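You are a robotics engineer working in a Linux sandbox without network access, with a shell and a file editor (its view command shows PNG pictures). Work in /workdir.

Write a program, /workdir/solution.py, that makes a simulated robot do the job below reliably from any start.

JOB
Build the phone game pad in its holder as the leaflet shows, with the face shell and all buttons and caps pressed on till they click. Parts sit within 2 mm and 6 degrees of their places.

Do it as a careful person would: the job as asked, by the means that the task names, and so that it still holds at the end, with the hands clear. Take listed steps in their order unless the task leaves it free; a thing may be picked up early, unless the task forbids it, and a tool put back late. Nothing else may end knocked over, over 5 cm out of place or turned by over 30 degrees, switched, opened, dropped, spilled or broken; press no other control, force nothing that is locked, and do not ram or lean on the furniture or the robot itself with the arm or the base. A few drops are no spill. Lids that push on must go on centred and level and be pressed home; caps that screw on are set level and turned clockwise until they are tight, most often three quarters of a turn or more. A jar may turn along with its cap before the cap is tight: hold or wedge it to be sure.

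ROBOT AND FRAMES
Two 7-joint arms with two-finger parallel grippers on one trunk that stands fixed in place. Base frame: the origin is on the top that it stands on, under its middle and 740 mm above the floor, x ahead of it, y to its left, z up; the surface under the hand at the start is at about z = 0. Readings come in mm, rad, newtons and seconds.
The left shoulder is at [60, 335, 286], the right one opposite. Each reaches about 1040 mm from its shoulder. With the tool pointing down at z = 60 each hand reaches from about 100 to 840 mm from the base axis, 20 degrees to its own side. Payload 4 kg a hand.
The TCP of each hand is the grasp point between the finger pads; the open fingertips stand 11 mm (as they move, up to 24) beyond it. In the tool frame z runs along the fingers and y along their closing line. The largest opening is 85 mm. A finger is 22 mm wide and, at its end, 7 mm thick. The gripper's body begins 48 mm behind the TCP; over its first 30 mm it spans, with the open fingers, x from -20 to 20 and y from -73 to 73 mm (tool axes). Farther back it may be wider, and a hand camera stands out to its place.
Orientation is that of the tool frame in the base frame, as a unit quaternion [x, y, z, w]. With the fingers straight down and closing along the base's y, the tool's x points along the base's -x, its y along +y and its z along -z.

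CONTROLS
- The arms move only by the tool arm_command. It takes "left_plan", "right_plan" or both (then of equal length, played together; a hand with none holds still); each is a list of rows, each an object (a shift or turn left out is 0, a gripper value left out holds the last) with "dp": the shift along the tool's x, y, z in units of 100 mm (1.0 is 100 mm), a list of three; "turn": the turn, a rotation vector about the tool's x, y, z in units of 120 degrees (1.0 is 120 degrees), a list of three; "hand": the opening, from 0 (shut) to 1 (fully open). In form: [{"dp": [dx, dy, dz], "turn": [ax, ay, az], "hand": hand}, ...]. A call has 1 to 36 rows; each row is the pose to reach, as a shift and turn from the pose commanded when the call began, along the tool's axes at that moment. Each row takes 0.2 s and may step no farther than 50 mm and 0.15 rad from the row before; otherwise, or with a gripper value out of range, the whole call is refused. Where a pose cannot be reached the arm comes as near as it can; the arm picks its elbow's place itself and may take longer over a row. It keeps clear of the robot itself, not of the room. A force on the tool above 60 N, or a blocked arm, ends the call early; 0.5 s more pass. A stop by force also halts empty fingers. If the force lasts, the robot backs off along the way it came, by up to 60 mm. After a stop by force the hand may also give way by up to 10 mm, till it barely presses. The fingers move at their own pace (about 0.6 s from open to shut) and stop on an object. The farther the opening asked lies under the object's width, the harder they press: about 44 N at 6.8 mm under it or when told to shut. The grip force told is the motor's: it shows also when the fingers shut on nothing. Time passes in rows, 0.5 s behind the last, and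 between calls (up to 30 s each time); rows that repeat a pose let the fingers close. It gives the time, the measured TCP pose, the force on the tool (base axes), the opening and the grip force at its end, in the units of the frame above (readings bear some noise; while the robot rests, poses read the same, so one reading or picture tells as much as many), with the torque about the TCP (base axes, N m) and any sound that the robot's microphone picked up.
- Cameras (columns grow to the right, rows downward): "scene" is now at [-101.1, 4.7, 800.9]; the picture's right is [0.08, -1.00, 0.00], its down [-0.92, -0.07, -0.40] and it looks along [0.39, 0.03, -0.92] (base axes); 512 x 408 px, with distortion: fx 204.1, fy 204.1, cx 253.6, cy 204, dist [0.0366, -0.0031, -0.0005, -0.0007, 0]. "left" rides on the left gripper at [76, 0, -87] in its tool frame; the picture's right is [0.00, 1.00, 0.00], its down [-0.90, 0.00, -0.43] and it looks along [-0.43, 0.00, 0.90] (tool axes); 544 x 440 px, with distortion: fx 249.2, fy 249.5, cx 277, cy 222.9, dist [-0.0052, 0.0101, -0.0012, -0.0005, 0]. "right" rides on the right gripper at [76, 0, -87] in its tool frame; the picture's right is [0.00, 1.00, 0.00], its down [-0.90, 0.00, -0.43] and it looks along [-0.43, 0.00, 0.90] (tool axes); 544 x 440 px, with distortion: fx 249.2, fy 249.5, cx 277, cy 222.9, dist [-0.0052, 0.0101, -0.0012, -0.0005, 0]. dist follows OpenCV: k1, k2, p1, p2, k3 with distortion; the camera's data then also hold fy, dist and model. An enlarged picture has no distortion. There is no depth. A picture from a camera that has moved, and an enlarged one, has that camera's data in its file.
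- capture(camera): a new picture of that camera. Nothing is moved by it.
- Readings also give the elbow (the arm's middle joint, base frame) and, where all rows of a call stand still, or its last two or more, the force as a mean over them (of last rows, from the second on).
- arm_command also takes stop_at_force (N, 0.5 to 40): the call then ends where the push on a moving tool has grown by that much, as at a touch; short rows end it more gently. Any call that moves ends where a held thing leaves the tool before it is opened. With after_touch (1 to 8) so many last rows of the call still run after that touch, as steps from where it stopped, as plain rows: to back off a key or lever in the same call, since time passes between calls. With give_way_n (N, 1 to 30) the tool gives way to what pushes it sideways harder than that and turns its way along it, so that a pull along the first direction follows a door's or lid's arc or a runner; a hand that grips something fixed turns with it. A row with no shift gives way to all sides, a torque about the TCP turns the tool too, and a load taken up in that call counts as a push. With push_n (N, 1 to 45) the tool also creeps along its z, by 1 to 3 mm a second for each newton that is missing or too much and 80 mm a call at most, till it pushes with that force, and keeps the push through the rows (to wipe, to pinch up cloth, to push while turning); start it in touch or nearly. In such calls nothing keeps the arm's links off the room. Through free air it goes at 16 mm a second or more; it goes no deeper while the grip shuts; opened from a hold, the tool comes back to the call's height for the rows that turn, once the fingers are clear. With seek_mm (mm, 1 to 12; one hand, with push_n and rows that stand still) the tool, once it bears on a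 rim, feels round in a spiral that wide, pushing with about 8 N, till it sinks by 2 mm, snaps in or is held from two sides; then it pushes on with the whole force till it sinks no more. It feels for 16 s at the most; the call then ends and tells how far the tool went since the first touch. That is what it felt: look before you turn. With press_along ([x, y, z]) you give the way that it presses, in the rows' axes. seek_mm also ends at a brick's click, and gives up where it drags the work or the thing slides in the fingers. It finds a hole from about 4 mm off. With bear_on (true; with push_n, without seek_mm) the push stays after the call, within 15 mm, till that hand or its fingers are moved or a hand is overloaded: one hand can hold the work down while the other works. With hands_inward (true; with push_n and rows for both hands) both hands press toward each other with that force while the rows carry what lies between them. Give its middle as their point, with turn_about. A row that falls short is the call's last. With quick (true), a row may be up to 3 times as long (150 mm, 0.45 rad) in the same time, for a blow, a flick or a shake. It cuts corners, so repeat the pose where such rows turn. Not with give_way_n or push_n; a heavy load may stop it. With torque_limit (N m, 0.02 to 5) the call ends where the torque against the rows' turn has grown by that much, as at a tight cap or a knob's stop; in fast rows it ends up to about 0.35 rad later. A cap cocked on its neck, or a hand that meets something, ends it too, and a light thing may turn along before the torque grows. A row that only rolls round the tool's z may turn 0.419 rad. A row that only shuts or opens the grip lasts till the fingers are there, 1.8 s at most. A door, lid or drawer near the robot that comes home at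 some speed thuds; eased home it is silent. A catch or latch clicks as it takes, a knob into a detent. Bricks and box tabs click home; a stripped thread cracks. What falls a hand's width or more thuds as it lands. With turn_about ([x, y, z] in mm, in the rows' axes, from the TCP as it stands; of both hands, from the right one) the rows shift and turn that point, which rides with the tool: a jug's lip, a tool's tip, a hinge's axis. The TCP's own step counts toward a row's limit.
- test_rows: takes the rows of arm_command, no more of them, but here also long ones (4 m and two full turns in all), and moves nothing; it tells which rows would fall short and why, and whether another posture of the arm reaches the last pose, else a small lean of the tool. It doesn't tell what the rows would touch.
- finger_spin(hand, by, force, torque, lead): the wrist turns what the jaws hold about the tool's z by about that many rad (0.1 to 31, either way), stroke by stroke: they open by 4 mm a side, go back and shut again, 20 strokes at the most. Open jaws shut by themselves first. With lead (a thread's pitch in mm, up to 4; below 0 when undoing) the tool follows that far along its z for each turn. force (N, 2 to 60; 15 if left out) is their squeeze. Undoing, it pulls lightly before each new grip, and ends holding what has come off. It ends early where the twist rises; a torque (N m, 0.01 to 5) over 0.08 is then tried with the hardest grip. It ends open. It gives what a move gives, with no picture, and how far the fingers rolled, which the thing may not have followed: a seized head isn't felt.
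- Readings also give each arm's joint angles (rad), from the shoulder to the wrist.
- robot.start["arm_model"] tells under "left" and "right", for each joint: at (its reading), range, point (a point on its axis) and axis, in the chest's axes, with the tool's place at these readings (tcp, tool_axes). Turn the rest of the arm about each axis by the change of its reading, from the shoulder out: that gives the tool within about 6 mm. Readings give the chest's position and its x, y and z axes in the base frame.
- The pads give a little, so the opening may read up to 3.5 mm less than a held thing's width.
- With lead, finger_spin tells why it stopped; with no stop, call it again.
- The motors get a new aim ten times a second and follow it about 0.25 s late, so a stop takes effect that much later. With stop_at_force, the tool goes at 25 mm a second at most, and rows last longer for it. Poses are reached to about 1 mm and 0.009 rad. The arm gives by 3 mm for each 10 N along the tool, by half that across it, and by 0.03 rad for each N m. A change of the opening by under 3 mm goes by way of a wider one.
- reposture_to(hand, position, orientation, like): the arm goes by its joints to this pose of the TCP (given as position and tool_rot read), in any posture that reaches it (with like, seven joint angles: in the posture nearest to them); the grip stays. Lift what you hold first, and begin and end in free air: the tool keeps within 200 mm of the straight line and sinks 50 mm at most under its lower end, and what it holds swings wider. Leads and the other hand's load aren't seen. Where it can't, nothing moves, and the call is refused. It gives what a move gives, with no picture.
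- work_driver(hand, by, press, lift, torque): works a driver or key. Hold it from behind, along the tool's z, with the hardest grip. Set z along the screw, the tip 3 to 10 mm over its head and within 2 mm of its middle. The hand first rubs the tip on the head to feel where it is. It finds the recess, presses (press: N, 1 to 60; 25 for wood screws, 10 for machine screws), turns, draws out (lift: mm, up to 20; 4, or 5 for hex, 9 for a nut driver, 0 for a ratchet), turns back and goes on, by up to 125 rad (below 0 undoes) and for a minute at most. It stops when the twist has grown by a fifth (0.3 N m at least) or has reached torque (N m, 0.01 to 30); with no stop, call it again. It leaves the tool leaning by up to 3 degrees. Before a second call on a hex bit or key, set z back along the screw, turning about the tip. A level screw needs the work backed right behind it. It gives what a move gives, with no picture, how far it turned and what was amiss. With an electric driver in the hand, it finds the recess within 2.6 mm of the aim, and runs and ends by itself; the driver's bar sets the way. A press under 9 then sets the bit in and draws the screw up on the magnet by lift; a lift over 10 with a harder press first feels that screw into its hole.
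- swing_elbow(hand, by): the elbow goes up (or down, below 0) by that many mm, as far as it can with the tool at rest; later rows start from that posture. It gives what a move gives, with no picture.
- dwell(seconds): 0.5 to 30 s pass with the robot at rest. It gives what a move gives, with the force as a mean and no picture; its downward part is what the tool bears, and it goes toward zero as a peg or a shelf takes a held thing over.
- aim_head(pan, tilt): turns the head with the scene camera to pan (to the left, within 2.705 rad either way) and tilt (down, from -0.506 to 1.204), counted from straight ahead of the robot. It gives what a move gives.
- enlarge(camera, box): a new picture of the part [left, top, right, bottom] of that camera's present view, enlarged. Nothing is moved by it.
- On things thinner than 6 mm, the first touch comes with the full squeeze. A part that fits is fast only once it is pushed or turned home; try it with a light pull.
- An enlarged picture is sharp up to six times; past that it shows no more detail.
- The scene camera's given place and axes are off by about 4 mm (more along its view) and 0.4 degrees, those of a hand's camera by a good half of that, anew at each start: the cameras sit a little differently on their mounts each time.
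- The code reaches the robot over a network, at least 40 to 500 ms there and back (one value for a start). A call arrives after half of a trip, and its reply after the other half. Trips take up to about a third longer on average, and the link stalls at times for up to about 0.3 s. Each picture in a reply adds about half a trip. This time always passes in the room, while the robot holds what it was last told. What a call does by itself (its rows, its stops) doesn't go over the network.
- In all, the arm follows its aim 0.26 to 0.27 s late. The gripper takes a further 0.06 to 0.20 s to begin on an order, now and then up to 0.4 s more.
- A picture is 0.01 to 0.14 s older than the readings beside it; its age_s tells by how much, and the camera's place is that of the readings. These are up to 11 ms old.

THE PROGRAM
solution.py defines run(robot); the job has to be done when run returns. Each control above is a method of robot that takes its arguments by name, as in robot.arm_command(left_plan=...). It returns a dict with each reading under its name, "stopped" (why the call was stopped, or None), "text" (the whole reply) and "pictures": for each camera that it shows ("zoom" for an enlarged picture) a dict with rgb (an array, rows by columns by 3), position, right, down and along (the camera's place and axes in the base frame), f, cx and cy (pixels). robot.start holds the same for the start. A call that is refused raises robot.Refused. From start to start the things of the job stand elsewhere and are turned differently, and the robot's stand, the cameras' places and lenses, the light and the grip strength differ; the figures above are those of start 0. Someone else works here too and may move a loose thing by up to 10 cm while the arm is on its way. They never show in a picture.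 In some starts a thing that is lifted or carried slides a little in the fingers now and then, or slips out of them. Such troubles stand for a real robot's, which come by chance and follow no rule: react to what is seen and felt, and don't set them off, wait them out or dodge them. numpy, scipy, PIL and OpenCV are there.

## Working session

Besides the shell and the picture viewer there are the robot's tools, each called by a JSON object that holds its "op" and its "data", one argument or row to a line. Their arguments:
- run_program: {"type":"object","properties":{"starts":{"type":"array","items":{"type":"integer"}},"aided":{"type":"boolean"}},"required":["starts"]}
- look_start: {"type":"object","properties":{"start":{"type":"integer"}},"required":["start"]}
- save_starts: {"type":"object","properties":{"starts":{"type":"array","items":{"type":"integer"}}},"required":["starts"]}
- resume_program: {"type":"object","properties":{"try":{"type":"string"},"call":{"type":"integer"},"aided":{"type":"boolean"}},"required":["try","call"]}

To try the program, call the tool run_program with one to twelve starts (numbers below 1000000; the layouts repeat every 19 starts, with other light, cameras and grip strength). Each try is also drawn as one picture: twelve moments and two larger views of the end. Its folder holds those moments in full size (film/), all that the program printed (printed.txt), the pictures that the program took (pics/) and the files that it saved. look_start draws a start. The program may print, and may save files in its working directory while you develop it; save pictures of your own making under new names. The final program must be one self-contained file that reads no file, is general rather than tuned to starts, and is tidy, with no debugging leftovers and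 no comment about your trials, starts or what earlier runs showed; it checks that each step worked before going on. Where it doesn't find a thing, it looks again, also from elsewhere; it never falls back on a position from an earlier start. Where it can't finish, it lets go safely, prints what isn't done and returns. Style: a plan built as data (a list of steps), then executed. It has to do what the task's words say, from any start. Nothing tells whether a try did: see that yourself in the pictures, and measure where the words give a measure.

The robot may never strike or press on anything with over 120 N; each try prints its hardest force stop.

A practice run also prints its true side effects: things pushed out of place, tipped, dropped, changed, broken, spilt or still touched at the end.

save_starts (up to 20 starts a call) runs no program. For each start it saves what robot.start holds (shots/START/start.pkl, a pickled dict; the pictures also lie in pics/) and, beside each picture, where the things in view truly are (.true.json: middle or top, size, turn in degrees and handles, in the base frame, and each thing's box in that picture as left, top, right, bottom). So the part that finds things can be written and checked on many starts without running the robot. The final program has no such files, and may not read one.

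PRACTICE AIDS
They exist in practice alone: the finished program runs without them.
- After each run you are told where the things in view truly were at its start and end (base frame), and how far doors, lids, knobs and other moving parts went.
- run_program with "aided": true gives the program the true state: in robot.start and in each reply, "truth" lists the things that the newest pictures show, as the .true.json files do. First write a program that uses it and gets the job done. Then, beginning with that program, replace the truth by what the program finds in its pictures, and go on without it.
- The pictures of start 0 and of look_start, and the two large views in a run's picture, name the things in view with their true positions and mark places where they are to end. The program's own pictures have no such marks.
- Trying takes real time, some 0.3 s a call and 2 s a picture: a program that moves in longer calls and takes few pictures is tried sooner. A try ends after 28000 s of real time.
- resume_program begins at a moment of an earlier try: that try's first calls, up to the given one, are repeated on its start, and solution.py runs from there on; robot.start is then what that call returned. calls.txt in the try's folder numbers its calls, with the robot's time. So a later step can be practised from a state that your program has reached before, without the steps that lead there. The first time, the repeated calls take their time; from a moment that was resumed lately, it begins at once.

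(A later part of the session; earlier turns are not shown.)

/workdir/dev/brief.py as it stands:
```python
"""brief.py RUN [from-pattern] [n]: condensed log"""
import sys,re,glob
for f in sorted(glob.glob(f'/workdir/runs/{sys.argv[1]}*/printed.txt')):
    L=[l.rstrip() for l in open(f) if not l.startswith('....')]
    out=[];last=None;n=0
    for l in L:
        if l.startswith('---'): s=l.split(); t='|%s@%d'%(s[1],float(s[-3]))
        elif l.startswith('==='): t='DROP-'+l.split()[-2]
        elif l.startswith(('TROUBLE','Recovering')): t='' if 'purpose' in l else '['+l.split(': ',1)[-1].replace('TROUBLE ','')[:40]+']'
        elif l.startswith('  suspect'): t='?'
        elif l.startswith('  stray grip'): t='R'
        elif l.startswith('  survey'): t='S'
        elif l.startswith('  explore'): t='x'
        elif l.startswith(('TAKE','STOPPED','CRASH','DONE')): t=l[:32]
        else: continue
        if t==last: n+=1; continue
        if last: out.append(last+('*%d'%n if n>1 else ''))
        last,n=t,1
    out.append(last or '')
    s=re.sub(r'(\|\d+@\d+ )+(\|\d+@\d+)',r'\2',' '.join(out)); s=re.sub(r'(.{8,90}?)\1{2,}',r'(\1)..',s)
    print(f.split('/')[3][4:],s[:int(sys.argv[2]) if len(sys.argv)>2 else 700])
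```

```bash
cd /workdir && cp tmp/final_025.py solution.py && timeout 60 python3 dev/brief.py 026 620 | cut -c1-700
```

```text
start402 |2@185 DROP-lift* |6@490 DROP-lift |9@746 [the part slipped out of the fingers] |10@906 DROP-seat R*2 |14@1341 DROP-seat S R |18@1754 DROP-seat R |19@1988 DONE 2036.8 []
start403 |0@90 x |2@181 [the fingers did not get the rumble motor] S TAKE BACK False R |3@585 [the left arm stopped: stopped (left hand] [the left arm stopped: stopped in row 1 (] |6@746 [the contact rubber has slid in the finge] |7@802 DROP-lift |11@1046 DROP-seat [no hand can get at the shoulder bar]*16 STOPPED the shoulder bar does no DONE 1780.2 ['shoulder bar', 'sh
start404 |0@99 x*2 DROP-lift |4@422 DROP-mid |8@666 DROP-lift |12@898 DROP-lift* |16@1186 DROP-lift* TAKE BACK True R*3 |19@1646 DONE 1695.7 []
start405 |1@132 [the fingers did not get the battery] S R DROP-lift* |5@458 DROP-lift* |9@715 DROP-mid R [the face shell does not go in]*24 STOPPED the face shell does not  DONE 2250.8 ['face shell', 'home
start406 |0@102 x |2@205 DROP-lift R*2 |6@672 DROP-seat R [the contact rubber has slid in the finge] |10@1070 DROP-mid R*2 |14@1449 DROP-lift TAKE BACK True R*2 |18@1912 DROP-mid R |19@2105 DONE 2160.3 []
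start407 |3@232 DROP-lift R |7@610 DROP-lift |11@903 DROP-lift* |15@1132 DROP-lift |19@1367 DROP-lift* R DONE 1602.8 []
start408 |0@86 ? x ? DROP-mid R |4@494 DROP-mid R |8@800 DROP-seat R |12@1185 DROP-mid R [the fingers did not get the shoulder bar] R [the part slipped out of the fingers]*2 R [the part slipped out of the fingers] R [the part slipped out of the fingers] R |16@1789 DROP-lift R |19@2064 DONE 2112.3 []
start409 |1@158 DROP-lift |5@466 DROP-lift |6@617 TAKE BACK False R |9@902 DROP-seat R |13@1307 DROP-mid R*2 TAKE BACK True R [the part slipped out of the fingers] R |17@2022 DROP-lift R |19@2338 DONE 2395.4 []
start410 |0@103 x [something is in the way of the fingers] S |2@338 DROP-mid R |6@689 DROP-seat R |10@1050 DROP-lift* |14@1304 DROP-mid R |18@1646 DROP-seat R |19@1860 DONE 1917.3 []
start411 |3@220 DROP-lift |7@498 DROP-mid |11@809 DROP-mid |15@1080 DROP-seat R*2 |19@1436 DROP-mid R DONE 1632.1 []
start412 |0@86 DROP-seat R |4@465 DROP-seat R |8@778 DROP-seat R |12@1125 DROP-mid R*2 |16@1549 DROP-lift R |19@1829 DONE 1899.0 []
start413 |0@104 [the part slipped out of the fingers] S R |1@418 DROP-lift |5@663 DROP-seat R |9@992 DROP-seat R |13@1406 DROP-seat S TAKE BACK True R*2 |14@1808 [the part slipped out of the fingers] R |17@2126 DROP-mid R |18@2371 [the thumb cap has slid in the fingers] |19@2446 DONE 2530.8 []
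```

```bash
cd /workdir && grep -n "stopped\|hardest\|stops so far" runs/026_start403/printed.txt | head -8 | cut -c1-260; sed -n '/--- 11 /,$p' runs/026_start403/printed.txt | grep -v "attitude\|gather\|hardest\|bevel" | cut -c1-190 | head -50
```

```text
112:  >> {'stops so far': 1, 'hardest press of base, trunk or arm so far': '60 N', 'the left upper arm leant on something, up to 67 N': ''}
113:  >> stopped stopped (left hand): the arm was blocked (upper arm on something outside); the commanded pose is now the measured one
114:Recovering at the rumble motor: the left arm stopped: stopped (left hand): the arm was blocked (upper arm on something outside); the commanded pose is now the measured one
115:  >> {'the left upper arm leant on something, up to 59 N': '', 'hardest press of base, trunk or arm so far': '60 N', 'stops so far': 2}
116:  >> stopped stopped in row 1 (left hand): the arm was blocked (upper arm on something outside); the commanded pose is now the measured one
117:Recovering at the rumble motor: the left arm stopped: stopped in row 1 (left hand): the arm was blocked (upper arm on something outside); the commanded pose is now the measured one
118:  >> {'the left upper arm leant on something, up to 51 N': '', 'hardest press of base, trunk or arm so far': '60 N', 'stops so far': 2}
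119:  >> {'hardest press of base, trunk or arm so far': '60 N', 'stops so far': 2}
--- 11 shoulder bar 1046.7 call 507
  grip right [ 455.07 -362.03   30.8 ] -49.09 opening 16.20 hold [ 0.   0.  30.8  0.   0.   0. ]
  recognise shoulder bar [np.float32(0.98)]
  inspect 77 shoulder bar [ 452.69 -362.73    0.  ] -49.24 moved 2.48 share 0.98
  at grip False [ 0.46 -0.28 -0.1   0.1  -0.05  0.2 ] [ 0.3  0.  -0.2]
  shut 6.50 27.3 [ 0.39 -0.2   0.    0.1  -0.05  0.2 ]
=== DROP 11 shoulder bar seat 1071.9
Recovering at the shoulder bar: dropped on purpose
  SLIP at [ 323.1 -120.1   90.1] 1073.20
  candidate 78 3 shoulder bar 125 [ 364.72 -162.16    5.8 ] tilt 180.00 rating 0.82
     truth [365.0, -162.0, 6.0] tilt 180
  candidate 81 3 shoulder bar 25.04 [ 364.54 -162.47    5.8 ] tilt 180.00 rating 0.74
     truth [365.0, -162.0, 6.0] tilt 180
Recovering at the shoulder bar: no hand can get at the shoulder bar
  candidate 84 3 shoulder bar 25.04 [ 364.37 -162.22    5.8 ] tilt 180.00 rating 0.78
     truth [365.0, -162.0, 6.0] tilt 180
Recovering at the shoulder bar: no hand can get at the shoulder bar
  candidate 87 3 shoulder bar 25.04 [ 364.54 -162.3     5.8 ] tilt 180.00 rating 0.79
     truth [365.0, -162.0, 6.0] tilt 180
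Recovering at the shoulder bar: no hand can get at the shoulder bar
  candidate 90 3 shoulder bar 25.04 [ 364.62 -162.26    5.8 ] tilt 0.00 rating 0.84
     truth [365.0, -162.0, 6.0] tilt 180
  tracked the other way up
Recovering at the shoulder bar: no hand can get at the shoulder bar
  candidate 93 3 shoulder bar 25.04 [ 364.52 -162.35    5.8 ] tilt 0.00 rating 0.74
     truth [365.0, -162.0, 6.0] tilt 180
  tracked the other way up
Recovering at the shoulder bar: no hand can get at the shoulder bar
  candidate 96 3 shoulder bar 25.04 [ 364.46 -162.54    5.8 ] tilt 180.00 rating 0.74
  candidate 96 3 shoulder bar 25.04 [ 364.46 -162.55    5.8 ] tilt 180.00 rating 0.74
     truth [365.0, -162.0, 6.0] tilt 180
Recovering at the shoulder bar: no hand can get at the shoulder bar
  candidate 99 3 shoulder bar 25.04 [ 364.39 -162.47    5.8 ] tilt 180.00 rating 0.77
     truth [365.0, -162.0, 6.0] tilt 180
Recovering at the shoulder bar: no hand can get at the shoulder bar
  candidate 102 3 shoulder bar 25.04 [ 364.35 -162.34    5.8 ] tilt 180.00 rating 0.76
     truth [365.0, -162.0, 6.0] tilt 180
Recovering at the shoulder bar: no hand can get at the shoulder bar
  candidate 105 3 shoulder bar 25.04 [ 364.47 -162.43    5.8 ] tilt 180.00 rating 0.75
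     truth [365.0, -162.0, 6.0] tilt 180
Recovering at the shoulder bar: no hand can get at the shoulder bar
  candidate 108 3 shoulder bar 25.04 [ 364.56 -162.39    5.8 ] tilt 180.00 rating 0.77
     truth [365.0, -162.0, 6.0] tilt 180
Recovering at the shoulder bar: no hand can get at the shoulder bar
  candidate 111 3 shoulder bar 25.04 [ 364.42 -162.38    5.8 ] tilt 180.00 rating 0.78
     truth [365.0, -162.0, 6.0] tilt 180
Recovering at the shoulder bar: no hand can get at the shoulder bar
  candidate 114 3 shoulder bar 25.04 [ 364.57 -162.37    5.8 ] tilt 180.00 rating 0.84
     truth [365.0, -162.0, 6.0] tilt 180
Recovering at the shoulder bar: no hand can get at the shoulder bar
```

```bash
cd /workdir && sed -n '/--- 7 /,$p' runs/026_start405/printed.txt | grep -v "attitude\|gather\|hardest\|bevel\|recognise" | cut -c1-170 | head -90
```

```text
--- 7 stick module 613.4 call 343
  grip right [204.04 266.97  27.8 ] 82.50 opening 26 hold [ 3.    0.   27.8  -0.   -0.   -3.14]
  inspect 50 stick module [205.05 267.51   0.  ] -8.29 moved 2.51 share 0.98
  at grip False [ 0.66 -0.02  0.3   0.    0.    0.15] [-0.2  0.8  0.5]
  shut 15.90 24.6 [ 0.76 -0.03  0.3   0.    0.    0.15]
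  in hand 51 [-0.01  0.2   0.45] share 0.97 width 15.90
  over seat [-0.19 -0.09 -6.8  -0.    0.16 -0.14]
  in seat [ 0.01  0.21  0.1  -0.    0.16 -0.14] [0.1 0.  1.4] deep 0.30
  placed 52 [0.03 0.35 2.22] 0.99
--- 8 stick module 649.9 call 364
  grip left [248.71 424.69  27.14] -22.50 opening 26 hold [-6.93  0.   27.14  0.    0.26  0.  ]
  inspect 53 stick module [254.65 418.49   0.  ] -20.93 moved 3.57 share 0.98
  at grip False [-0.08  0.35  0.37 -0.08 -0.05  0.11] [ 0.6 -0.4 -1.1]
  shut 15.70 24.8 [ 0.39 -0.14  0.35 -0.08 -0.05  0.11]
  set down [287.5 115.5   0. ] tilt 0.00 lean 15.00 fall 0.00
  on mat [-0.2   0.11  0.2 ] [-0.5 -0.3  0.7]
  grip right [288.38 118.41  27.8 ] 68.95 opening 26 hold [-3.   -0.   27.8  -0.   -0.   -3.14]
  inspect 54 stick module [287.37 115.54   0.  ] -21.79 moved 0.10 share 0.99
  at grip False [-0.38 -0.37  0.2   0.22 -0.12 -0.03] [-0.1 -0.6 -0.1]
  shut 15.90 24.4 [-0.35 -0.27  0.4   0.06 -0.09 -0.03]
  in hand 55 [-0.19  0.21 -0.31] share 0.89 width 15.90
  over seat [ 0.21  0.73 -7.3   0.16  0.16  0.18]
  in seat [-0.69  0.52  0.1  -0.    0.16  0.18] [-0.1  0.5  0.4] deep 0.40
  centred [-0.09 -0.37  0.1   0.   -0.48 -0.3 ] [ 0.2 -1.3  0.7]
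  placed 56 [ 0.5  -0.36  0.96] 0.99
--- 9 face shell 715.8 call 410
  grip left [ 275.46 -266.07   23.69] 30.79 opening 70 hold [ 0.    0.   23.69  0.    0.    0.  ]
  inspect 57 face shell [ 275.67 -265.53    0.  ] 30.50 moved 0.58 share 0.99
  at grip False [ 0.84  0.81 -0.41 -0.17  0.19 -0.1 ] [-0.7 -0.3 -0.9]
  shut 60.00 28.5 [ 0.67  0.71 -0.41 -0.17  0.19 -0.1 ]
=== DROP 9 face shell mid 745.8
Recovering at the face shell: dropped on purpose
  SLIP at [ 295.6 -114.9   68.6] 746.80
  candidate 58 3 face shell 125 [ 298.92 -114.99   32.66] tilt 14.55 rating 0.87
     truth [299.0, -115.0, 33.0] tilt 15
  candidate 61 3 face shell 84.96 [ 298.98 -115.04   32.6 ] tilt 14.56 rating 0.90
     truth [299.0, -115.0, 33.0] tilt 15
  stray grip right [ 285.37 -100.24   50.82] width 60 70 lean 14.84 
  at grip False [ 0.51  0.36 -0.22 -0.02 -0.26 -0.21] [ 0.1 -0.6 -0.2]
  shut 60.00 28.7 [ 0.72  0.71 -0.95 -0.24  0.07  0.27]
  set down [ 351.5 -300.5    0. ] tilt 0.00 lean 0.81 fall 0.00
  on mat [-0.81 -0.13 -1.04] [-0.1  0.1  0.5]
  candidate 64 3 face shell 84.96 [ 351.5  -300.36    8.07] tilt 0.21 rating 1.02
     truth [351.0, -301.0, 8.0] tilt 0
  placed 67 [0.51 0.3  2.96] 0.58
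  placed 68 [0.06 0.44 1.15] 1.00
  placed 69 [ 0.07  0.97 -0.  ] 0.91
  placed 70 [-0.05  0.66 -0.  ] 0.91
  grip right [ 351.5  -300.36   23.69] 6.24 opening 70 hold [ 0.    0.   23.69  0.    0.    0.  ]
  inspect 71 face shell [ 351.38 -300.63    0.  ] 6.26 moved 0.29 share 0.98
  at grip False [-0.48  0.02  0.39  0.12 -0.11  0.07] [-0.4 -0.2 -0.6]
  shut 59.90 28.7 [-0.29  0.04  0.29  0.12 -0.11  0.07]
  in hand 72 [0.12 0.11 0.01] share 0.84 width 59.90
  over seat [  0.32   0.45 -15.8    0.16  -0.16  -0.05]
  in seat [ 0.82 -0.35 -6.9   0.16 -0.16 -0.05] [0.  0.  0.8] deep 0.29
  leant [ 0.72 -0.55 -6.6   0.16 -0.32 -0.05] [ 0.7 -0.7  5.1]
  >> {'the right tool went since the first touch': [0.7, -3.0, -0.3]}
  leant [ 3.32 -0.15 -6.5  -0.08 -0.24  0.19] [ 0.7  0.2 12.5]
Recovering at the face shell: the face shell does not go in
  set down [207.5 163.5   0. ] tilt 0.00 lean 0.00 fall 0.00
  on mat [0.5  0.32 0.5 ] [0.4 0.6 0. ]
  grip right [208.   163.82  23.69] -89.60 opening 70 hold [ 0.    0.   23.69  0.    0.    0.  ]
  inspect 73 face shell [207.96 164.     0.  ] -89.88 moved 0.19 share 0.99
  at grip False [ 0.    0.56 -0.01 -0.32 -0.16 -0.04] [0.8 0.  0.3]
  shut 60.10 28.7 [ 0.6  -0.34 -0.11 -0.24  0.4  -0.04]
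  in hand 74 [ 0.67  0.13 -0.17] share 0.84 width 60.10
  over seat [ -0.57   0.15 -14.9   -0.24   0.08  -0.38]
  in seat [-0.07  0.05 -6.9  -0.08 -0.24 -0.05] [-0.1 -1.   2.7] deep -0.11
  leant [ 0.23  0.15 -6.5  -0.08 -0.24 -0.05] [-0.4 -0.7  6.7]
  >> {'the right tool went since the first touch': [3.0, 0.9, 0.1]}
  leant [-0.57 -3.15 -6.4   0.   -0.32  0.19] [-2.1  0.1 11.8]
Recovering at the face shell: the face shell does not go in
  set down [207.5 163.5   0. ] tilt 0.00 lean 0.00 fall 0.00
  on mat [-1.1   0.41  0.3 ] [ 0.3 -0.2  0.8]
  grip right [206.4  163.91  23.69] -89.60 opening 70 hold [ 0.    0.   23.69  0.    0.    0.  ]
  inspect 75 face shell [207.22 163.47   0.  ] -89.39 moved 0.94 share 0.99
  at grip False [ 0.16  0.22  0.39 -0.08 -0.24 -0.2 ] [ 0.3 -0.5 -0.6]
  shut 59.90 28.5 [ 0.27  0.03 -0.41 -0.16 -0.32 -0.2 ]
  in hand 76 [0.08 0.1  0.19] share 0.86 width 59.90
  over seat [ -0.03  -0.25 -15.    -0.08  -0.08  -0.05]
  in seat [-0.53 -0.55 -6.6  -0.08 -0.08 -0.05] [-0.5 -0.6  1.5] deep -0.41
  leant [-0.33 -0.75 -6.2  -0.24 -0.08 -0.05] [-0.3 -1.6  8.1]
  >> {'the right tool went since the first touch': [0.0, -2.7, 0.1]}
  leant [ 2.17 -0.85 -6.    0.08 -0.24  0.11] [-0.1 -0.4 15. ]
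Recovering at the face shell: the face shell does not go in
  set down [207.5 163.5   0. ] tilt 0.00 lean 0.00 fall 0.00
  on mat [-0.2  -0.44 -0.1 ] [-0.3  0.   1.2]
  grip right [207.3  163.06  23.69] -89.60 opening 70 hold [ 0.    0.   23.69  0.    0.    0.  ]
  inspect 77 face shell [207.53 163.21   0.  ] -89.60 moved 0.27 share 0.99
  at grip False [-0.09  0.22  0.09  0.   -0.16 -0.01] [ 0.   0.5 -0.2]
```

```bash
cd /workdir; cmp solution.py tmp/final_025.py && echo same; wc -l src/*.py; sed -n 85,125p runs/026_start403/printed.txt | cut -c1-260
```

```text
same
   241 src/a_head.py
   225 src/b_parts.py
   489 src/c_vision.py
   252 src/d_robot.py
   203 src/e_table.py
   375 src/f_plan.py
   606 src/g_work.py
    28 src/z_dev.py
  2419 total
  at grip False [-0.06  0.18 -0.41  0.    0.    0.17] [-0.4  0.   0. ]
  shut 24.10 27.0 [-0.05 -0.02 -0.31 -0.    0.   -0.15]
  set down [271.5  19.5   0. ] tilt 0.00 lean 2.99 fall 0.00
  on mat [0.02 0.23 0.86] [-0.1 -0.7  1. ]
  gather [0.63] 0.63
  attitude [0.76 0.68 0.4  0.57 0.44]
  attitude [0.77 0.68 0.4  0.57 0.45]
  candidate 36 3 rumble motor 27.08 [271.33  19.15   5.05] tilt 1.92 rating 0.68
  candidate 36 3 rumble motor 27.08 [271.34  19.16   5.04] tilt 1.85 rating 0.68
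     truth [271.0, 19.0, 5.0] tilt 0
  placed 39 [ 0.06 -0.25  0.07] 0.99
  grip right [271.33  19.15  28.3 ] -31.65 opening 22 hold [ 0.    0.   28.3   0.    0.    1.57]
  recognise rumble motor [np.float32(1.99), np.float32(0.82)]
  inspect 40 rumble motor [270.71  19.25   0.  ] -120.98 moved 0.63 share 0.93
  at grip False [ 0.03  0.27  0.    0.08 -0.14 -0.02] [-0.5 -0.2  0. ]
  shut 12.00 19.7 [-0.09  0.46  0.2   0.08 -0.14 -0.02]
  in hand 41 [-0.07  0.12 -0.08] share 0.89 width 12.00
  over seat [-0.53  0.48 -7.2  -0.11 -0.   -0.3 ]
  in seat [0.67 0.29 0.5  0.23 0.   0.05] [-0.6 -0.2  1.5] deep 0.20
  centred [-0.52  0.18  0.6   0.    0.    0.05] [ 0.5 -2.2  0.4]
  placed 42 [ 0.04 -0.6   0.73] 0.90
--- 3 rumble motor 585.0 call 241
  grip left [470.32 305.45  28.3 ] 61.92 opening 22 hold [ 0.    0.   28.3   0.    0.   -1.57]
  recognise rumble motor [np.float32(1.95), np.float32(0.82)]
  inspect 43 rumble motor [470.12 304.92   0.  ] 151.97 moved 0.56 share 0.89
  at grip False [-0.48  0.   -1.4   0.06 -0.1   0.12] [0.  1.  0.2]
  shut 11.80 17.3 [-0.48  0.   -1.3   0.06 -0.1  -0.29]
  >> {'stops so far': 1, 'hardest press of base, trunk or arm so far': '60 N', 'the left upper arm leant on something, up to 67 N': ''}
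  >> stopped stopped (left hand): the arm was blocked (upper arm on something outside); the commanded pose is now the measured one
Recovering at the rumble motor: the left arm stopped: stopped (left hand): the arm was blocked (upper arm on something outside); the commanded pose is now the measured one
  >> {'the left upper arm leant on something, up to 59 N': '', 'hardest press of base, trunk or arm so far': '60 N', 'stops so far': 2}
  >> stopped stopped in row 1 (left hand): the arm was blocked (upper arm on something outside); the commanded pose is now the measured one
Recovering at the rumble motor: the left arm stopped: stopped in row 1 (left hand): the arm was blocked (upper arm on something outside); the commanded pose is now the measured one
  >> {'the left upper arm leant on something, up to 51 N': '', 'hardest press of base, trunk or arm so far': '60 N', 'stops so far': 2}
  >> {'hardest press of base, trunk or arm so far': '60 N', 'stops so far': 2}
  >> {'hardest press of base, trunk or arm so far': '60 N', 'stops so far': 2}
  set down [271.5  19.5   0. ] tilt 0.00 lean 0.00 fall 0.00
  >> {'hardest press of base, trunk or arm so far': '60 N', 'stops so far': 2}
  >> {'hardest press of base, trunk or arm so far': '60 N', 'stops so far': 2}
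  on mat [-0.04  0.11  0.  ] [-0.3  0.2  0.8]
  >> {'hardest press of base, trunk or arm so far': '60 N', 'stops so far': 2}
```

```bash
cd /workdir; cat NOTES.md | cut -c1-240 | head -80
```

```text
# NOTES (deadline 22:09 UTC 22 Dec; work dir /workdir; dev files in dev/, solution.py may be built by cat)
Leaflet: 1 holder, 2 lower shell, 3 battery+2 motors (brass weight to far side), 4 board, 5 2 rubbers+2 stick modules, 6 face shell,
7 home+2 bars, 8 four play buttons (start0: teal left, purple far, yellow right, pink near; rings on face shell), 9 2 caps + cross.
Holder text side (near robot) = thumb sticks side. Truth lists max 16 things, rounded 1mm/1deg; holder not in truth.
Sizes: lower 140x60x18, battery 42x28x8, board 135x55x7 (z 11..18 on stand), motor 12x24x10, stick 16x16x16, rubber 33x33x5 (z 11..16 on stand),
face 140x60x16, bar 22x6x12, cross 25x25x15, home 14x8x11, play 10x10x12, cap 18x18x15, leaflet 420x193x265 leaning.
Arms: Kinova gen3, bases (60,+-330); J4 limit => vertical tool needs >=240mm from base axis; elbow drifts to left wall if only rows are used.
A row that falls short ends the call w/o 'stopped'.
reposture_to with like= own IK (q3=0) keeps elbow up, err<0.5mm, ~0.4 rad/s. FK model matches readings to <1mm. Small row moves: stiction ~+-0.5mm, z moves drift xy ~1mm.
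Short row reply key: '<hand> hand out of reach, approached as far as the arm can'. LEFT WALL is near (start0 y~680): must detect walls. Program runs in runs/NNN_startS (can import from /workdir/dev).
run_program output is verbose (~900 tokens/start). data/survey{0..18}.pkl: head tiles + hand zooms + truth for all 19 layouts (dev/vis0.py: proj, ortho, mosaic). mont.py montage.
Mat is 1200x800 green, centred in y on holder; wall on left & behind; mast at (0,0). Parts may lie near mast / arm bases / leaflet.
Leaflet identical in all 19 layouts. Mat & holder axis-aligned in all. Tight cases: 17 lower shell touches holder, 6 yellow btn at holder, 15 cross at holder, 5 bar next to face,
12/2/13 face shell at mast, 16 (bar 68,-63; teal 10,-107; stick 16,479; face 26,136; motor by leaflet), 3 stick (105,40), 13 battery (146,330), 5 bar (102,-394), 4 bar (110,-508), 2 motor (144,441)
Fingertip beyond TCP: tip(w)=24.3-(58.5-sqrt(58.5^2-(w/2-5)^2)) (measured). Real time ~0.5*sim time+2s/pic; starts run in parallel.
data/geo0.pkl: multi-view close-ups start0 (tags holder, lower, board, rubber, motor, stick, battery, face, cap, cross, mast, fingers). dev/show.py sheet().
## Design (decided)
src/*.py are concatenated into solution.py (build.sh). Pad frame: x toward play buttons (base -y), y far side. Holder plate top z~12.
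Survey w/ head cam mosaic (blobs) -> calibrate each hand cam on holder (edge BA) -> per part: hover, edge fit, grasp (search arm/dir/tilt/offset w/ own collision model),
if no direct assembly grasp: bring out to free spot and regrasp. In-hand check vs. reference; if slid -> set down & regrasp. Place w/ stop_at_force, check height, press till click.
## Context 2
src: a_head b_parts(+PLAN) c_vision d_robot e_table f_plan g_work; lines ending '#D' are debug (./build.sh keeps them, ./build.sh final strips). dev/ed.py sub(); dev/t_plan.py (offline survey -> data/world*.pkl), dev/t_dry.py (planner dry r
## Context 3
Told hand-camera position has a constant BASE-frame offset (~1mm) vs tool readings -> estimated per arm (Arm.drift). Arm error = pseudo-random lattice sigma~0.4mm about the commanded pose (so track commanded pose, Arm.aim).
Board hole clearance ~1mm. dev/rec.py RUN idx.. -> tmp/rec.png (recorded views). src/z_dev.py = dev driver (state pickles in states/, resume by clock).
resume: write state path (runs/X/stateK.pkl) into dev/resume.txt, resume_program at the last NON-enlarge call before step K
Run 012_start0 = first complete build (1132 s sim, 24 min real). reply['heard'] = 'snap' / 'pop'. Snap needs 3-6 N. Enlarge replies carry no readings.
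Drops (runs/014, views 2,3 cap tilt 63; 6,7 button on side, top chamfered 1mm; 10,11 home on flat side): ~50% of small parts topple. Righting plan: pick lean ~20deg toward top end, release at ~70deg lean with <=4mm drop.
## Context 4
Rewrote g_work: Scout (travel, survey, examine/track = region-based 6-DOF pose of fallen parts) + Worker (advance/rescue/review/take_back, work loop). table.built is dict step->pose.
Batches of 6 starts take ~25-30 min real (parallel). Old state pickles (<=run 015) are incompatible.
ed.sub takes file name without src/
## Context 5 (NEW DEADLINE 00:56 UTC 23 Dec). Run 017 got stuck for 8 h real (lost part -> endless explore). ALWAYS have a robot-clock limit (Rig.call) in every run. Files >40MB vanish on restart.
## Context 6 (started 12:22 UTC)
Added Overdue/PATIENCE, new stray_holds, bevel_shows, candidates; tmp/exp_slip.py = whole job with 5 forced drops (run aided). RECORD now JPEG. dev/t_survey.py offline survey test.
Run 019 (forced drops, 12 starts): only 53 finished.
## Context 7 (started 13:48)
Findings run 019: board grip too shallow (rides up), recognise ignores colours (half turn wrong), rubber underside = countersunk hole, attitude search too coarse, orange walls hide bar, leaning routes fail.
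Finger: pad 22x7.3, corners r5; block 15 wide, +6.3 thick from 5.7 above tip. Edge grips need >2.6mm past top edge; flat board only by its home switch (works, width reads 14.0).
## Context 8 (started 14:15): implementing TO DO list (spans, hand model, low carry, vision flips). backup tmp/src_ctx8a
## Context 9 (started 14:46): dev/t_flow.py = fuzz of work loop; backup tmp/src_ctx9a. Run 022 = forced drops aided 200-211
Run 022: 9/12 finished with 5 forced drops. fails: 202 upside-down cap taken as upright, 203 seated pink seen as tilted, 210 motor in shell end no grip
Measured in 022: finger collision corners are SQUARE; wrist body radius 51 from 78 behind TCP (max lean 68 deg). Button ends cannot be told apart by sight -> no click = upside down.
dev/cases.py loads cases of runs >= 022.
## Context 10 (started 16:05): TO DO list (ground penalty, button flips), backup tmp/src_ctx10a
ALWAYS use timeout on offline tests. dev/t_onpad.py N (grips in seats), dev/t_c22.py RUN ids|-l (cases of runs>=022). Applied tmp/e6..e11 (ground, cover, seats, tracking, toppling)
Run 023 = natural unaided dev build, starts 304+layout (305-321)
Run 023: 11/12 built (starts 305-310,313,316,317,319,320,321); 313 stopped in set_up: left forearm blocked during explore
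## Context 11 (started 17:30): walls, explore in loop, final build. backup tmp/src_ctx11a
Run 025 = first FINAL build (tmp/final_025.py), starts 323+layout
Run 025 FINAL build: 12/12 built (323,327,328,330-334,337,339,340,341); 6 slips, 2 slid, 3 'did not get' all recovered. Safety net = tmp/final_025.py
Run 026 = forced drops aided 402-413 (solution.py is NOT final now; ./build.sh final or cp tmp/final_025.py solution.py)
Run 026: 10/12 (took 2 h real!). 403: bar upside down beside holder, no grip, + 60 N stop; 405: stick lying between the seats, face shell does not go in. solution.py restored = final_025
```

```bash
cd /workdir; cat src/a_head.py src/d_robot.py
```

```text
"""Builds the phone game pad in its holder, step by step as the leaflet shows.

Lengths are in mm and angles in rad; poses are 4 x 4 matrices in the base frame.
A part's frame has its origin in the middle of its underside. In the built pad, x runs
toward the play buttons and y away from the thumb sticks.
"""
import re
from collections import Counter, namedtuple
from contextlib import contextmanager
from copy import copy
from dataclasses import dataclass, replace
from functools import lru_cache, partial
from itertools import islice, product, takewhile
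from operator import itemgetter, lt

import cv2
import numpy as np
from numpy.lib.stride_tricks import sliding_window_view
from scipy import ndimage
from scipy.sparse.csgraph import dijkstra
from scipy.spatial import ConvexHull
from scipy.spatial.transform import Rotation

PI = np.pi
DOWN = np.diag([1.0, -1.0, -1.0, 1.0])
first = itemgetter(0)
np.set_printoptions(suppress=True, precision=2, linewidth=160)  #D
RECORD, CASES = [], []  #D


def log(*words):  #D
    print(' ', *[('%.2f' % w) if isinstance(w, (float, np.floating)) else w for w in words], flush=True)  #D


class Trouble(Exception):
    """Something did not go as it should."""


class Refusal(Trouble):
    """A move or call is not possible; nothing has moved."""


class Slip(Trouble):
    """The held thing has left the fingers."""


class Overdue(Exception):
    """The time allowed for the job has run out."""


# ---------------------------------------------------------------- geometry

def pose(x=0.0, y=0.0, z=0.0, yaw=0.0):
    c, s = np.cos(yaw), np.sin(yaw)
    return np.array([[c, -s, 0, x], [s, c, 0, y], [0, 0, 1, z], [0, 0, 0, 1.0]])


def twist(v):
    """The pose made of the shift v[:3] and the rotation vector v[3:]."""
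    m = np.eye(4)
    m[:3, 3] = v[:3]
    m[:3, :3] = cv2.Rodrigues(np.array(v[3:6], float))[0]
    return m


def lean(angle):
    """The turn about y that tips z toward x."""
    return twist([0, 0, 0, 0, angle, 0])


def untwist(m):
    return np.r_[m[:3, 3], Rotation.from_matrix(m[:3, :3]).as_rotvec()]


def inv(m):
    return np.linalg.inv(m)


def between(a, b, share):
    return a @ twist(share * untwist(inv(a) @ b))


def carry(m, points):
    return np.asarray(points, float) @ m[:3, :3].T + m[:3, 3]


def yaw_of(m):
    return np.arctan2(m[1, 0], m[0, 0])


def tilt_of(m):
    return np.arccos(np.clip(m[2, 2], -1, 1))


def wrap(angle, period=2 * PI):
    return (angle + period / 2) % period - period / 2


def norm(v):
    return np.linalg.norm(v, axis=-1)


def apart(a, b):
    """The level distance of two poses."""
    return norm(a[:2, 3] - b[:2, 3])


def rounded(length, width, radius=0.0, x=0.0, y=0.0):
    """The outline of a rectangle with round corners, anticlockwise."""
    points = []
    for k, (sx, sy) in enumerate(((1, 1), (-1, 1), (-1, -1), (1, -1))):
        for a in np.linspace(0, PI / 2, 7 if radius > 1.5 else 2) + k * PI / 2:
            points.append((x + sx * (length / 2 - radius) + radius * np.cos(a),
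                           y + sy * (width / 2 - radius) + radius * np.sin(a)))
    points = np.array(points)
    return points[norm(points - np.roll(points, 1, 0)) > 1e-6]


def circle(radius, x=0.0, y=0.0, corners=24):
    a = np.arange(corners) * 2 * PI / corners
    return np.c_[x + radius * np.cos(a), y + radius * np.sin(a)]


def bounds_of(points, margin=0.0):
    """The lowest and the highest corner of the box round the points."""
    return (points.min(0) - margin).tolist(), (points.max(0) + margin).tolist()


class Prism:
    """A solid over a convex outline, from one height to another."""

    def __init__(self, outline, low, high):
        self.outline, self.low, self.high = outline, low, high
        side = np.roll(outline, -1, 0) - outline
        out = np.c_[side[:, 1], -side[:, 0], np.zeros(len(side))] / norm(side)[:, None]
        self.normals = np.r_[out, [[0, 0, 1], [0, 0, -1]]]
        self.offsets = np.r_[(out[:, :2] * outline).sum(1), high, -low]
        self.corners = np.array([(*p, z) for z in (low, high) for p in outline])
        self.bounds = bounds_of(self.corners)

    def at(self, place):
        """The same solid, moved to a pose."""
        moved = copy(self)
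        moved.normals = self.normals @ place[:3, :3].T
        moved.offsets = self.offsets + moved.normals @ place[:3, 3]
        moved.corners = carry(place, self.corners)
        moved.bounds = bounds_of(moved.corners)
        return moved

    def distance(self, points):
        """About how far the points lie outside."""
        d = points @ self.normals.T - self.offsets
        side, end = d[..., :-2].max(-1), d[..., -2:].max(-1)
        return np.where((side > 0) & (end > 0), np.hypot(side, end), np.maximum(side, end))

    def hides(self, points, eye, margin=-0.3):
        """Whether the solid, grown by the margin, stands between the points and the eye."""
        depth = self.offsets + margin - points @ self.normals.T
        rate = (eye - points) @ self.normals.T
        t = depth / np.where(np.abs(rate) < 1e-9, 1e-9, rate)
        enter = np.where(rate < -1e-9, t, 0).max(-1)
        leave = np.where(rate >= -1e-9, t, 1).min(-1)
        return enter < leave


def box(x0, x1, y0, y1, z0, z1):
    return Prism(np.array([(x0, y0), (x1, y0), (x1, y1), (x0, y1)], float), z0, z1)


def rod(a, b, radius, beyond=0.0):
    """A round bar from a to b that reaches a little beyond both."""
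    a, b = np.array(a, float), np.array(b, float)
    along = (b - a) / norm(b - a)
    side = np.cross(along, np.eye(3)[np.abs(along).argmin()])
    side /= norm(side)
    place = np.eye(4)
    place[:3] = np.c_[side, np.cross(along, side), along, a]
    return Prism(circle(radius * 1.02, corners=12), -beyond, norm(b - a) + beyond).at(place)


def clearance(points, solids, enough):
    """The least distance of the points from the solids, up to as much as is enough."""
    low, high = bounds_of(points, enough)
    near = [s for s in solids if all(map(lt, s.bounds[0], high)) and all(map(lt, low, s.bounds[1]))]
    return min([enough] + [s.distance(points).min() for s in near])


def grid(*axes):
    return np.stack(np.meshgrid(*axes, indexing='ij'), -1)


def rim(outline, z, facing=0, closed=True, gap=1.5):
    """Sample points along a level edge, as rows of place, direction and two sides from which it is seen.

    Facing 1 marks an edge that is seen only from outside the outline, -1 only from inside.
    """
    ends = np.r_[outline, outline[:1]] if closed else np.asarray(outline, float)
    way = np.r_[0, np.cumsum(norm(np.diff(ends, axis=0)))]
    count = max(int(way[-1] / gap), 2)
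    s = (np.arange(count) + 0.5) * way[-1] / count
    k = np.searchsorted(way, s) - 1
    along = np.c_[(ends[k + 1] - ends[k]) / (way[k + 1] - way[k])[:, None], np.zeros(count)]
    place = np.c_[ends[k], np.full(count, z)] + along * (s - way[k])[:, None]
    side = facing * np.cross(along, [0, 0, 1]) + [0, 0, facing == 0]
    return np.c_[place, along, side, side]


def line(x0, y0, x1, y1, z, facing=0, gap=1.5):
    return rim([(x0, y0), (x1, y1)], z, facing, False, gap)


def mirrored(edge):
    """The edge with its three mirror images about the x and y axes."""
    return np.vstack([edge * np.tile([sx, sy, 1], 4) for sx in (1, -1) for sy in (1, -1)])


class Piece(Prism):
    """A convex piece of a thing in one tint, with sample points on its edges and its faces."""

    def __init__(self, corners, tint, gap):
        hull = ConvexHull(corners)
        planes = hull.equations[np.unique(hull.equations.round(4) + 0, axis=0, return_index=True)[1]]
        self.corners, self.tint, self.normals, self.offsets = corners, tint, planes[:, :3], -planes[:, 3]
        self.bounds, edges = bounds_of(corners), []
        for (face, k), other in np.ndenumerate(hull.neighbors):
            sides, (a, b) = hull.equations[[face, other], :3], corners[np.delete(hull.simplices[face], k)]
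            if other > face and sides[0] @ sides[1] < 0.9999:
                count = round(norm(b - a) / gap)
                edges += [np.r_[a + (b - a) * (n + 0.5) / count, (b - a) / norm(b - a), sides.ravel()]
                          for n in range(count)]
        self.edges = np.reshape(edges, (-1, 12))
        step = 1.5 * gap
        points = grid(*[np.arange(low - 0.37 * step, high + step, step) for low, high in zip(*self.bounds)])
        points = points.reshape(-1, 3)
        heights = points @ self.normals.T - self.offsets
        near, face = np.nonzero(np.abs(heights) < step / 2)
        points = points[near] - heights[near, face, None] * self.normals[face]
        on_face = (points @ self.normals.T - self.offsets).max(1) < 1e-3
        self.faces = np.c_[points, step ** 2 * self.normals[face]][on_face]


# ---------------------------------------------------------------- the robot

WIDEST = 85.0
PATIENCE = 4000.0                 # the seconds after which the job is given up
MAST = [Prism(circle(52), 0, 70), box(-60, 62, -33, 33, 0, 135), rod((0, 0, 130), (-210, 0, 750), 24)]


def fingertip(width):
    """How far the fingertips stand beyond the TCP at this opening."""
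    return min(23.8, np.sqrt(58.5 ** 2 - (width / 2 - 5) ** 2) - 34.2)


def skin(solid, gap):
    """Points all over the surface of a solid that is much like a box."""
    points = grid(*[np.linspace(a, b, int(np.ceil((b - a) / gap)) + 1) for a, b in zip(*solid.bounds)]).reshape(-1, 3)
    return np.unique(np.r_[points[np.abs(solid.distance(points)) < 0.01], solid.corners].round(3), axis=0)


Hand = namedtuple('Hand', 'solids fingers body')


@lru_cache(None)
def hand_model(width):
    """The hand at an opening, in the tool's frame: its solids, and points on fingers and body."""
    tip, half = fingertip(width), width / 2
    knuckle = 58 + 15 * width / WIDEST
    fingers = [box(-11, 11, y, y + 7.3, tip - 36, tip) for y in (half, -half - 7.3)]
    fingers += [box(-7.5, 7.5, y, y + 6.4, tip - 36, tip - 5.6) for y in (half + 7.3, -half - 13.7)]
    links = [box(-14, 14, y, y + 24, -48, tip - 34) for y in (half, -half - 24)]
    body = [box(-20, 20, -knuckle, knuckle, -78, -42), Prism(rounded(102, 102, 30), -145, -78)]
    camera = [box(40, 92, -56, 56, -108, -74), box(36, 92, -25, 25, -150, -108)]
    return Hand(fingers + links + body, np.vstack([skin(s, 3.8) for s in fingers]),
                np.vstack([skin(s, 14) for s in links + body + camera]))


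class Arm:
    """One arm with its hand and camera: what it can reach, and its moves."""

    def __init__(self, rig, side):
        self.rig, self.side = rig, side
        start = rig.robot.start
        model, chest = start['arm_model'][side], np.array(start['chest position'])
        self.zero, self.limits = np.array(model['at']), np.array(model['range'])
        self.pivots, self.axes = model['point'] + chest, model['axis'] / norm(model['axis'])[:, None]
        self.flange = np.eye(4)
        self.flange[:3] = np.c_[np.transpose(model['tool_axes']), model['tcp'] + chest]
        self.base = self.pivots[0, :2]
        self.outward = np.sign(self.base[1])
        self.lens = View(start['pictures'][side])
        self.mount = inv(self.tool) @ self.lens.told       # the camera's pose in the tool's frame
        self.correction = np.eye(4)       # of the camera's place on its mount
        self.offset = np.eye(4)           # between the camera's told place and the tool's readings
        self.aim = self.tool              # the pose last commanded
        self.holder = None                # where this arm has the holder
        self.mat = None                   # the mat's colour in its camera
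        self.parked = self.joints

    def read(self, name):
        return np.array(self.rig.readings[self.side + '_' + name], float)

    @property
    def tool(self):
        place = np.eye(4)
        place[:3] = np.c_[Rotation.from_quat(self.read('tool_rot')).as_matrix(), self.read('position')]
        return place

    @property
    def joints(self):
        return self.read('joint angles')

    @property
    def width(self):
        return float(np.clip(self.read('grip_width'), 0, WIDEST))

    def forward(self, joints):
        """The tool's pose, and the joints' pivots and axes, in a posture."""
        place, pivots, axes = np.eye(4), [], []
        for pivot, axis, angle in zip(self.pivots, self.axes, joints - self.zero):
            pivots.append(carry(place, pivot))
            axes.append(place[:3, :3] @ axis)
            turn = twist([0, 0, 0, *axis * angle])
            turn[:3, 3] = pivot - carry(turn, pivot)
            place = place @ turn
        return place @ self.flange, np.array(pivots), np.array(axes)

    def may_reach(self, target):
        """Whether the wrist would be neither too near the shoulder nor too far from it."""
        return 235 < norm(carry(target, [0, 0, -310]) - [*self.base, self.pivots[1, 2]]) < 725

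    def bearing(self, point):
        """The direction in which a point lies from the arm's base."""
        return np.arctan2(point[1] - self.base[1], point[0] - self.base[0])

    def posture(self, target):
        """The joint angles that reach a pose with the elbow up, or None."""
        if not self.may_reach(target):
            return None
        bearing = self.bearing(carry(target, [0, 0, -310]))
        sense = -self.outward
        joints = np.array([sense * bearing, 0.4, 0, 1.9, 0, 0.9, sense * wrap(yaw_of(target) - bearing)])
        for _ in range(25):
            tool, pivots, axes = self.forward(joints)
            error = np.r_[(target - tool)[:3, 3] / 300, untwist(target @ inv(tool))[3:], -joints[2]]
            if np.abs(error).max() < 3e-4:
                if np.cos(joints[4]) < 0:
                    joints[4:] = joints[4] + PI, -joints[5], joints[6] + PI
                joints[4:] = wrap(joints[4:])
                inside = (joints > self.limits[:, 0] + 0.02) & (joints < self.limits[:, 1] - 0.02)
                return joints if inside.all() and abs(joints[6]) < 2.9 else None
            slope = np.r_[np.cross(axes, tool[:3, 3] - pivots).T / 300, axes.T, np.eye(7)[2:3]]
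            change = np.linalg.solve(slope.T @ slope + 1e-5 * np.eye(7), slope.T @ error)
            joints += change / max(1, np.abs(change).max() / 0.5)
        return None

    def bones(self, joints):
        """The tool's pose, and the ends of the links: base, shoulder, elbow, wrist and hand."""
        tool, pivots, _ = self.forward(joints)
        ends = [[*self.base, 0], [*self.base, pivots[1, 2]], pivots[3], pivots[5], carry(tool, [0, 0, -175])]
        return tool, np.array(ends)

    def solids(self, joints):
        """The links from the base on, and the hand, in a posture."""
        tool, ends = self.bones(joints)
        links = [rod(a, b, radius, 0.9 * radius) for a, b, radius in zip(ends, ends[1:], (47, 56, 52, 47))]
        return links + [s.at(tool) for s in hand_model(round(self.width)).solids]

    def command(self, name, **arguments):
        try:
            return self.rig.call(name, **arguments)
        finally:
            self.aim = self.tool

    def send(self, poses, width=None, **options):
        """Runs one call through the poses; tells why it ended early, if it did."""
        back = inv(self.aim)
        rows = [{'dp': (v[:3] / 100).tolist(), 'turn': (v[3:] / np.radians(120)).tolist()}
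                for v in (untwist(back @ p) for p in poses)]
        if width is not None:
            rows[0]['hand'] = float(np.clip(width / WIDEST, 0, 1))
        reply = self.command('arm_command', **{self.side + '_plan': rows}, **options)
        if any('out of reach' in key for key in reply):
            raise Trouble('the %s arm falls short' % self.side)
        if not reply['stopped'] and 'push_n' not in options:
            self.aim = between(poses[-1], self.tool, 0.3)
        return reply['stopped']

    def way(self, target, step):
        """The poses on the straight way to a target."""
        change = untwist(inv(self.aim) @ target)
        count = int(np.clip(np.ceil(max(norm(change[:3]) / step, norm(change[3:]) / 0.1)), 1, 36))
        return [between(self.aim, target, (k + 1) / count) for k in range(count)]

    def move(self, target, step=20, width=None):
        stopped = self.send(self.way(target, step), width)
        if stopped:
            raise Trouble('the %s arm stopped: %s' % (self.side, stopped))

    def settle(self, target, within=0.4):
        """Moves to a pose and corrects the level error that is left."""
        for _ in range(4):
            self.move(target)
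            if apart(self.tool, target) < within:
                break

    def feel(self, target, force, step=3):
        """Moves toward a pose till the push has grown by the force; tells whether it has."""
        return bool(self.send(self.way(target, step), stop_at_force=force))

    def seek(self):
        """Feels round for the place at which the held thing sinks in."""
        self.send([self.aim] * 2, push_n=10, seek_mm=3)

    def open_to(self, width):
        self.send([self.aim], width)

    def swing(self, joints, target):
        """Goes by the joints to a posture and its pose, in stages if the robot refuses it at one go."""
        try:
            reply = self.command('reposture_to', hand=self.side, position=target[:3, 3].tolist(), like=joints.tolist(),
                                 orientation=Rotation.from_matrix(target[:3, :3]).as_quat().tolist())
        except Refusal:
            halfway = (self.joints + joints) / 2
            log('refused', self.joints, joints)  #D
            if np.abs(joints - halfway).max() < 0.15:
                raise
            self.swing(halfway, self.forward(halfway)[0])
            return self.swing(joints, target)
        if reply['stopped']:
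            raise Trouble('the %s arm stopped: %s' % (self.side, reply['stopped']))

    def sight(self, tool):
        """The view that the camera would have with the tool at a pose."""
        view = copy(self.lens)
        view.camera = tool @ self.mount
        view.blockers = [s.at(tool) for s in hand_model(round(self.width)).solids]
        return view

    def look(self, points):
        """An enlarged picture of these points."""
        sight = self.sight(self.tool)
        view = View(self.rig.enlarge(self.side, sight, points))
        view.camera = self.offset @ view.told @ self.correction
        view.blockers = sight.blockers
        RECORD.append((self.side, self.tool, self.width, cv2.imencode('.jpg', view.rgb, [1, 95, cv2.IMWRITE_JPEG_SAMPLING_FACTOR, cv2.IMWRITE_JPEG_SAMPLING_FACTOR_444])[1], view.told, view.camera, view.f, view.centre))  #D
        return view


KEYS = {'truth', 'left_mean force', 'right_mean force'}  #D


class Rig:
    """The whole robot, with its newest readings."""

    def __init__(self, robot):
        self.robot, self.readings = robot, dict(robot.start)
        self.arms = [Arm(self, 'left'), Arm(self, 'right')]
        self.sounds = []
        self.deadline = robot.start['clock'] + PATIENCE
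        KEYS.update(robot.start)  #D

    def call(self, name, **arguments):
        if self.readings['clock'] > self.deadline:
            raise Overdue('the job takes too long')
        try:
            reply = getattr(self.robot, name)(**arguments)
        except self.robot.Refused as refusal:
            raise Refusal('%s was refused: %s' % (name, refusal))
        self.readings.update(reply)
        self.sounds += re.findall('snap|pop', str(reply.get('heard', '')))
        self.calls = getattr(self, 'calls', 0) + 1  #D
        news = {k: reply[k] for k in set(reply) - KEYS if not any(w in k for w in ('joints allow', 'times; it has', 'stopped (', 'stopped in row', 'taken'))}  #D
        if news:  #D
            log('>>', news)  #D
        if reply['stopped'] and 'as much as was asked' not in reply['stopped']:  #D
            log('>> stopped', reply['stopped'][:250])  #D
        if 'left the tool' in (reply['stopped'] or ''):
            raise Slip('the part slipped out of the fingers')
        return reply

    def other(self, arm):
        return self.arms[arm is self.arms[0]]

    def enlarge(self, camera, view, points):
        """The enlarged picture of that part of a camera's view in which the points lie."""
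        uv = np.clip(view.project(points), 0, view.size)
        zoom = np.clip(((uv.max(0) - uv.min(0) + 12) / view.size).max(), 1 / 6, 1)
        half = view.size * zoom / 2
        middle = np.clip((uv.min(0) + uv.max(0)) / 2, half, view.size - half)
        frame = [int(round(v)) for v in (*middle - half, *middle + half)]
        return self.call('enlarge', camera=camera, box=frame)['pictures']['zoom']
```

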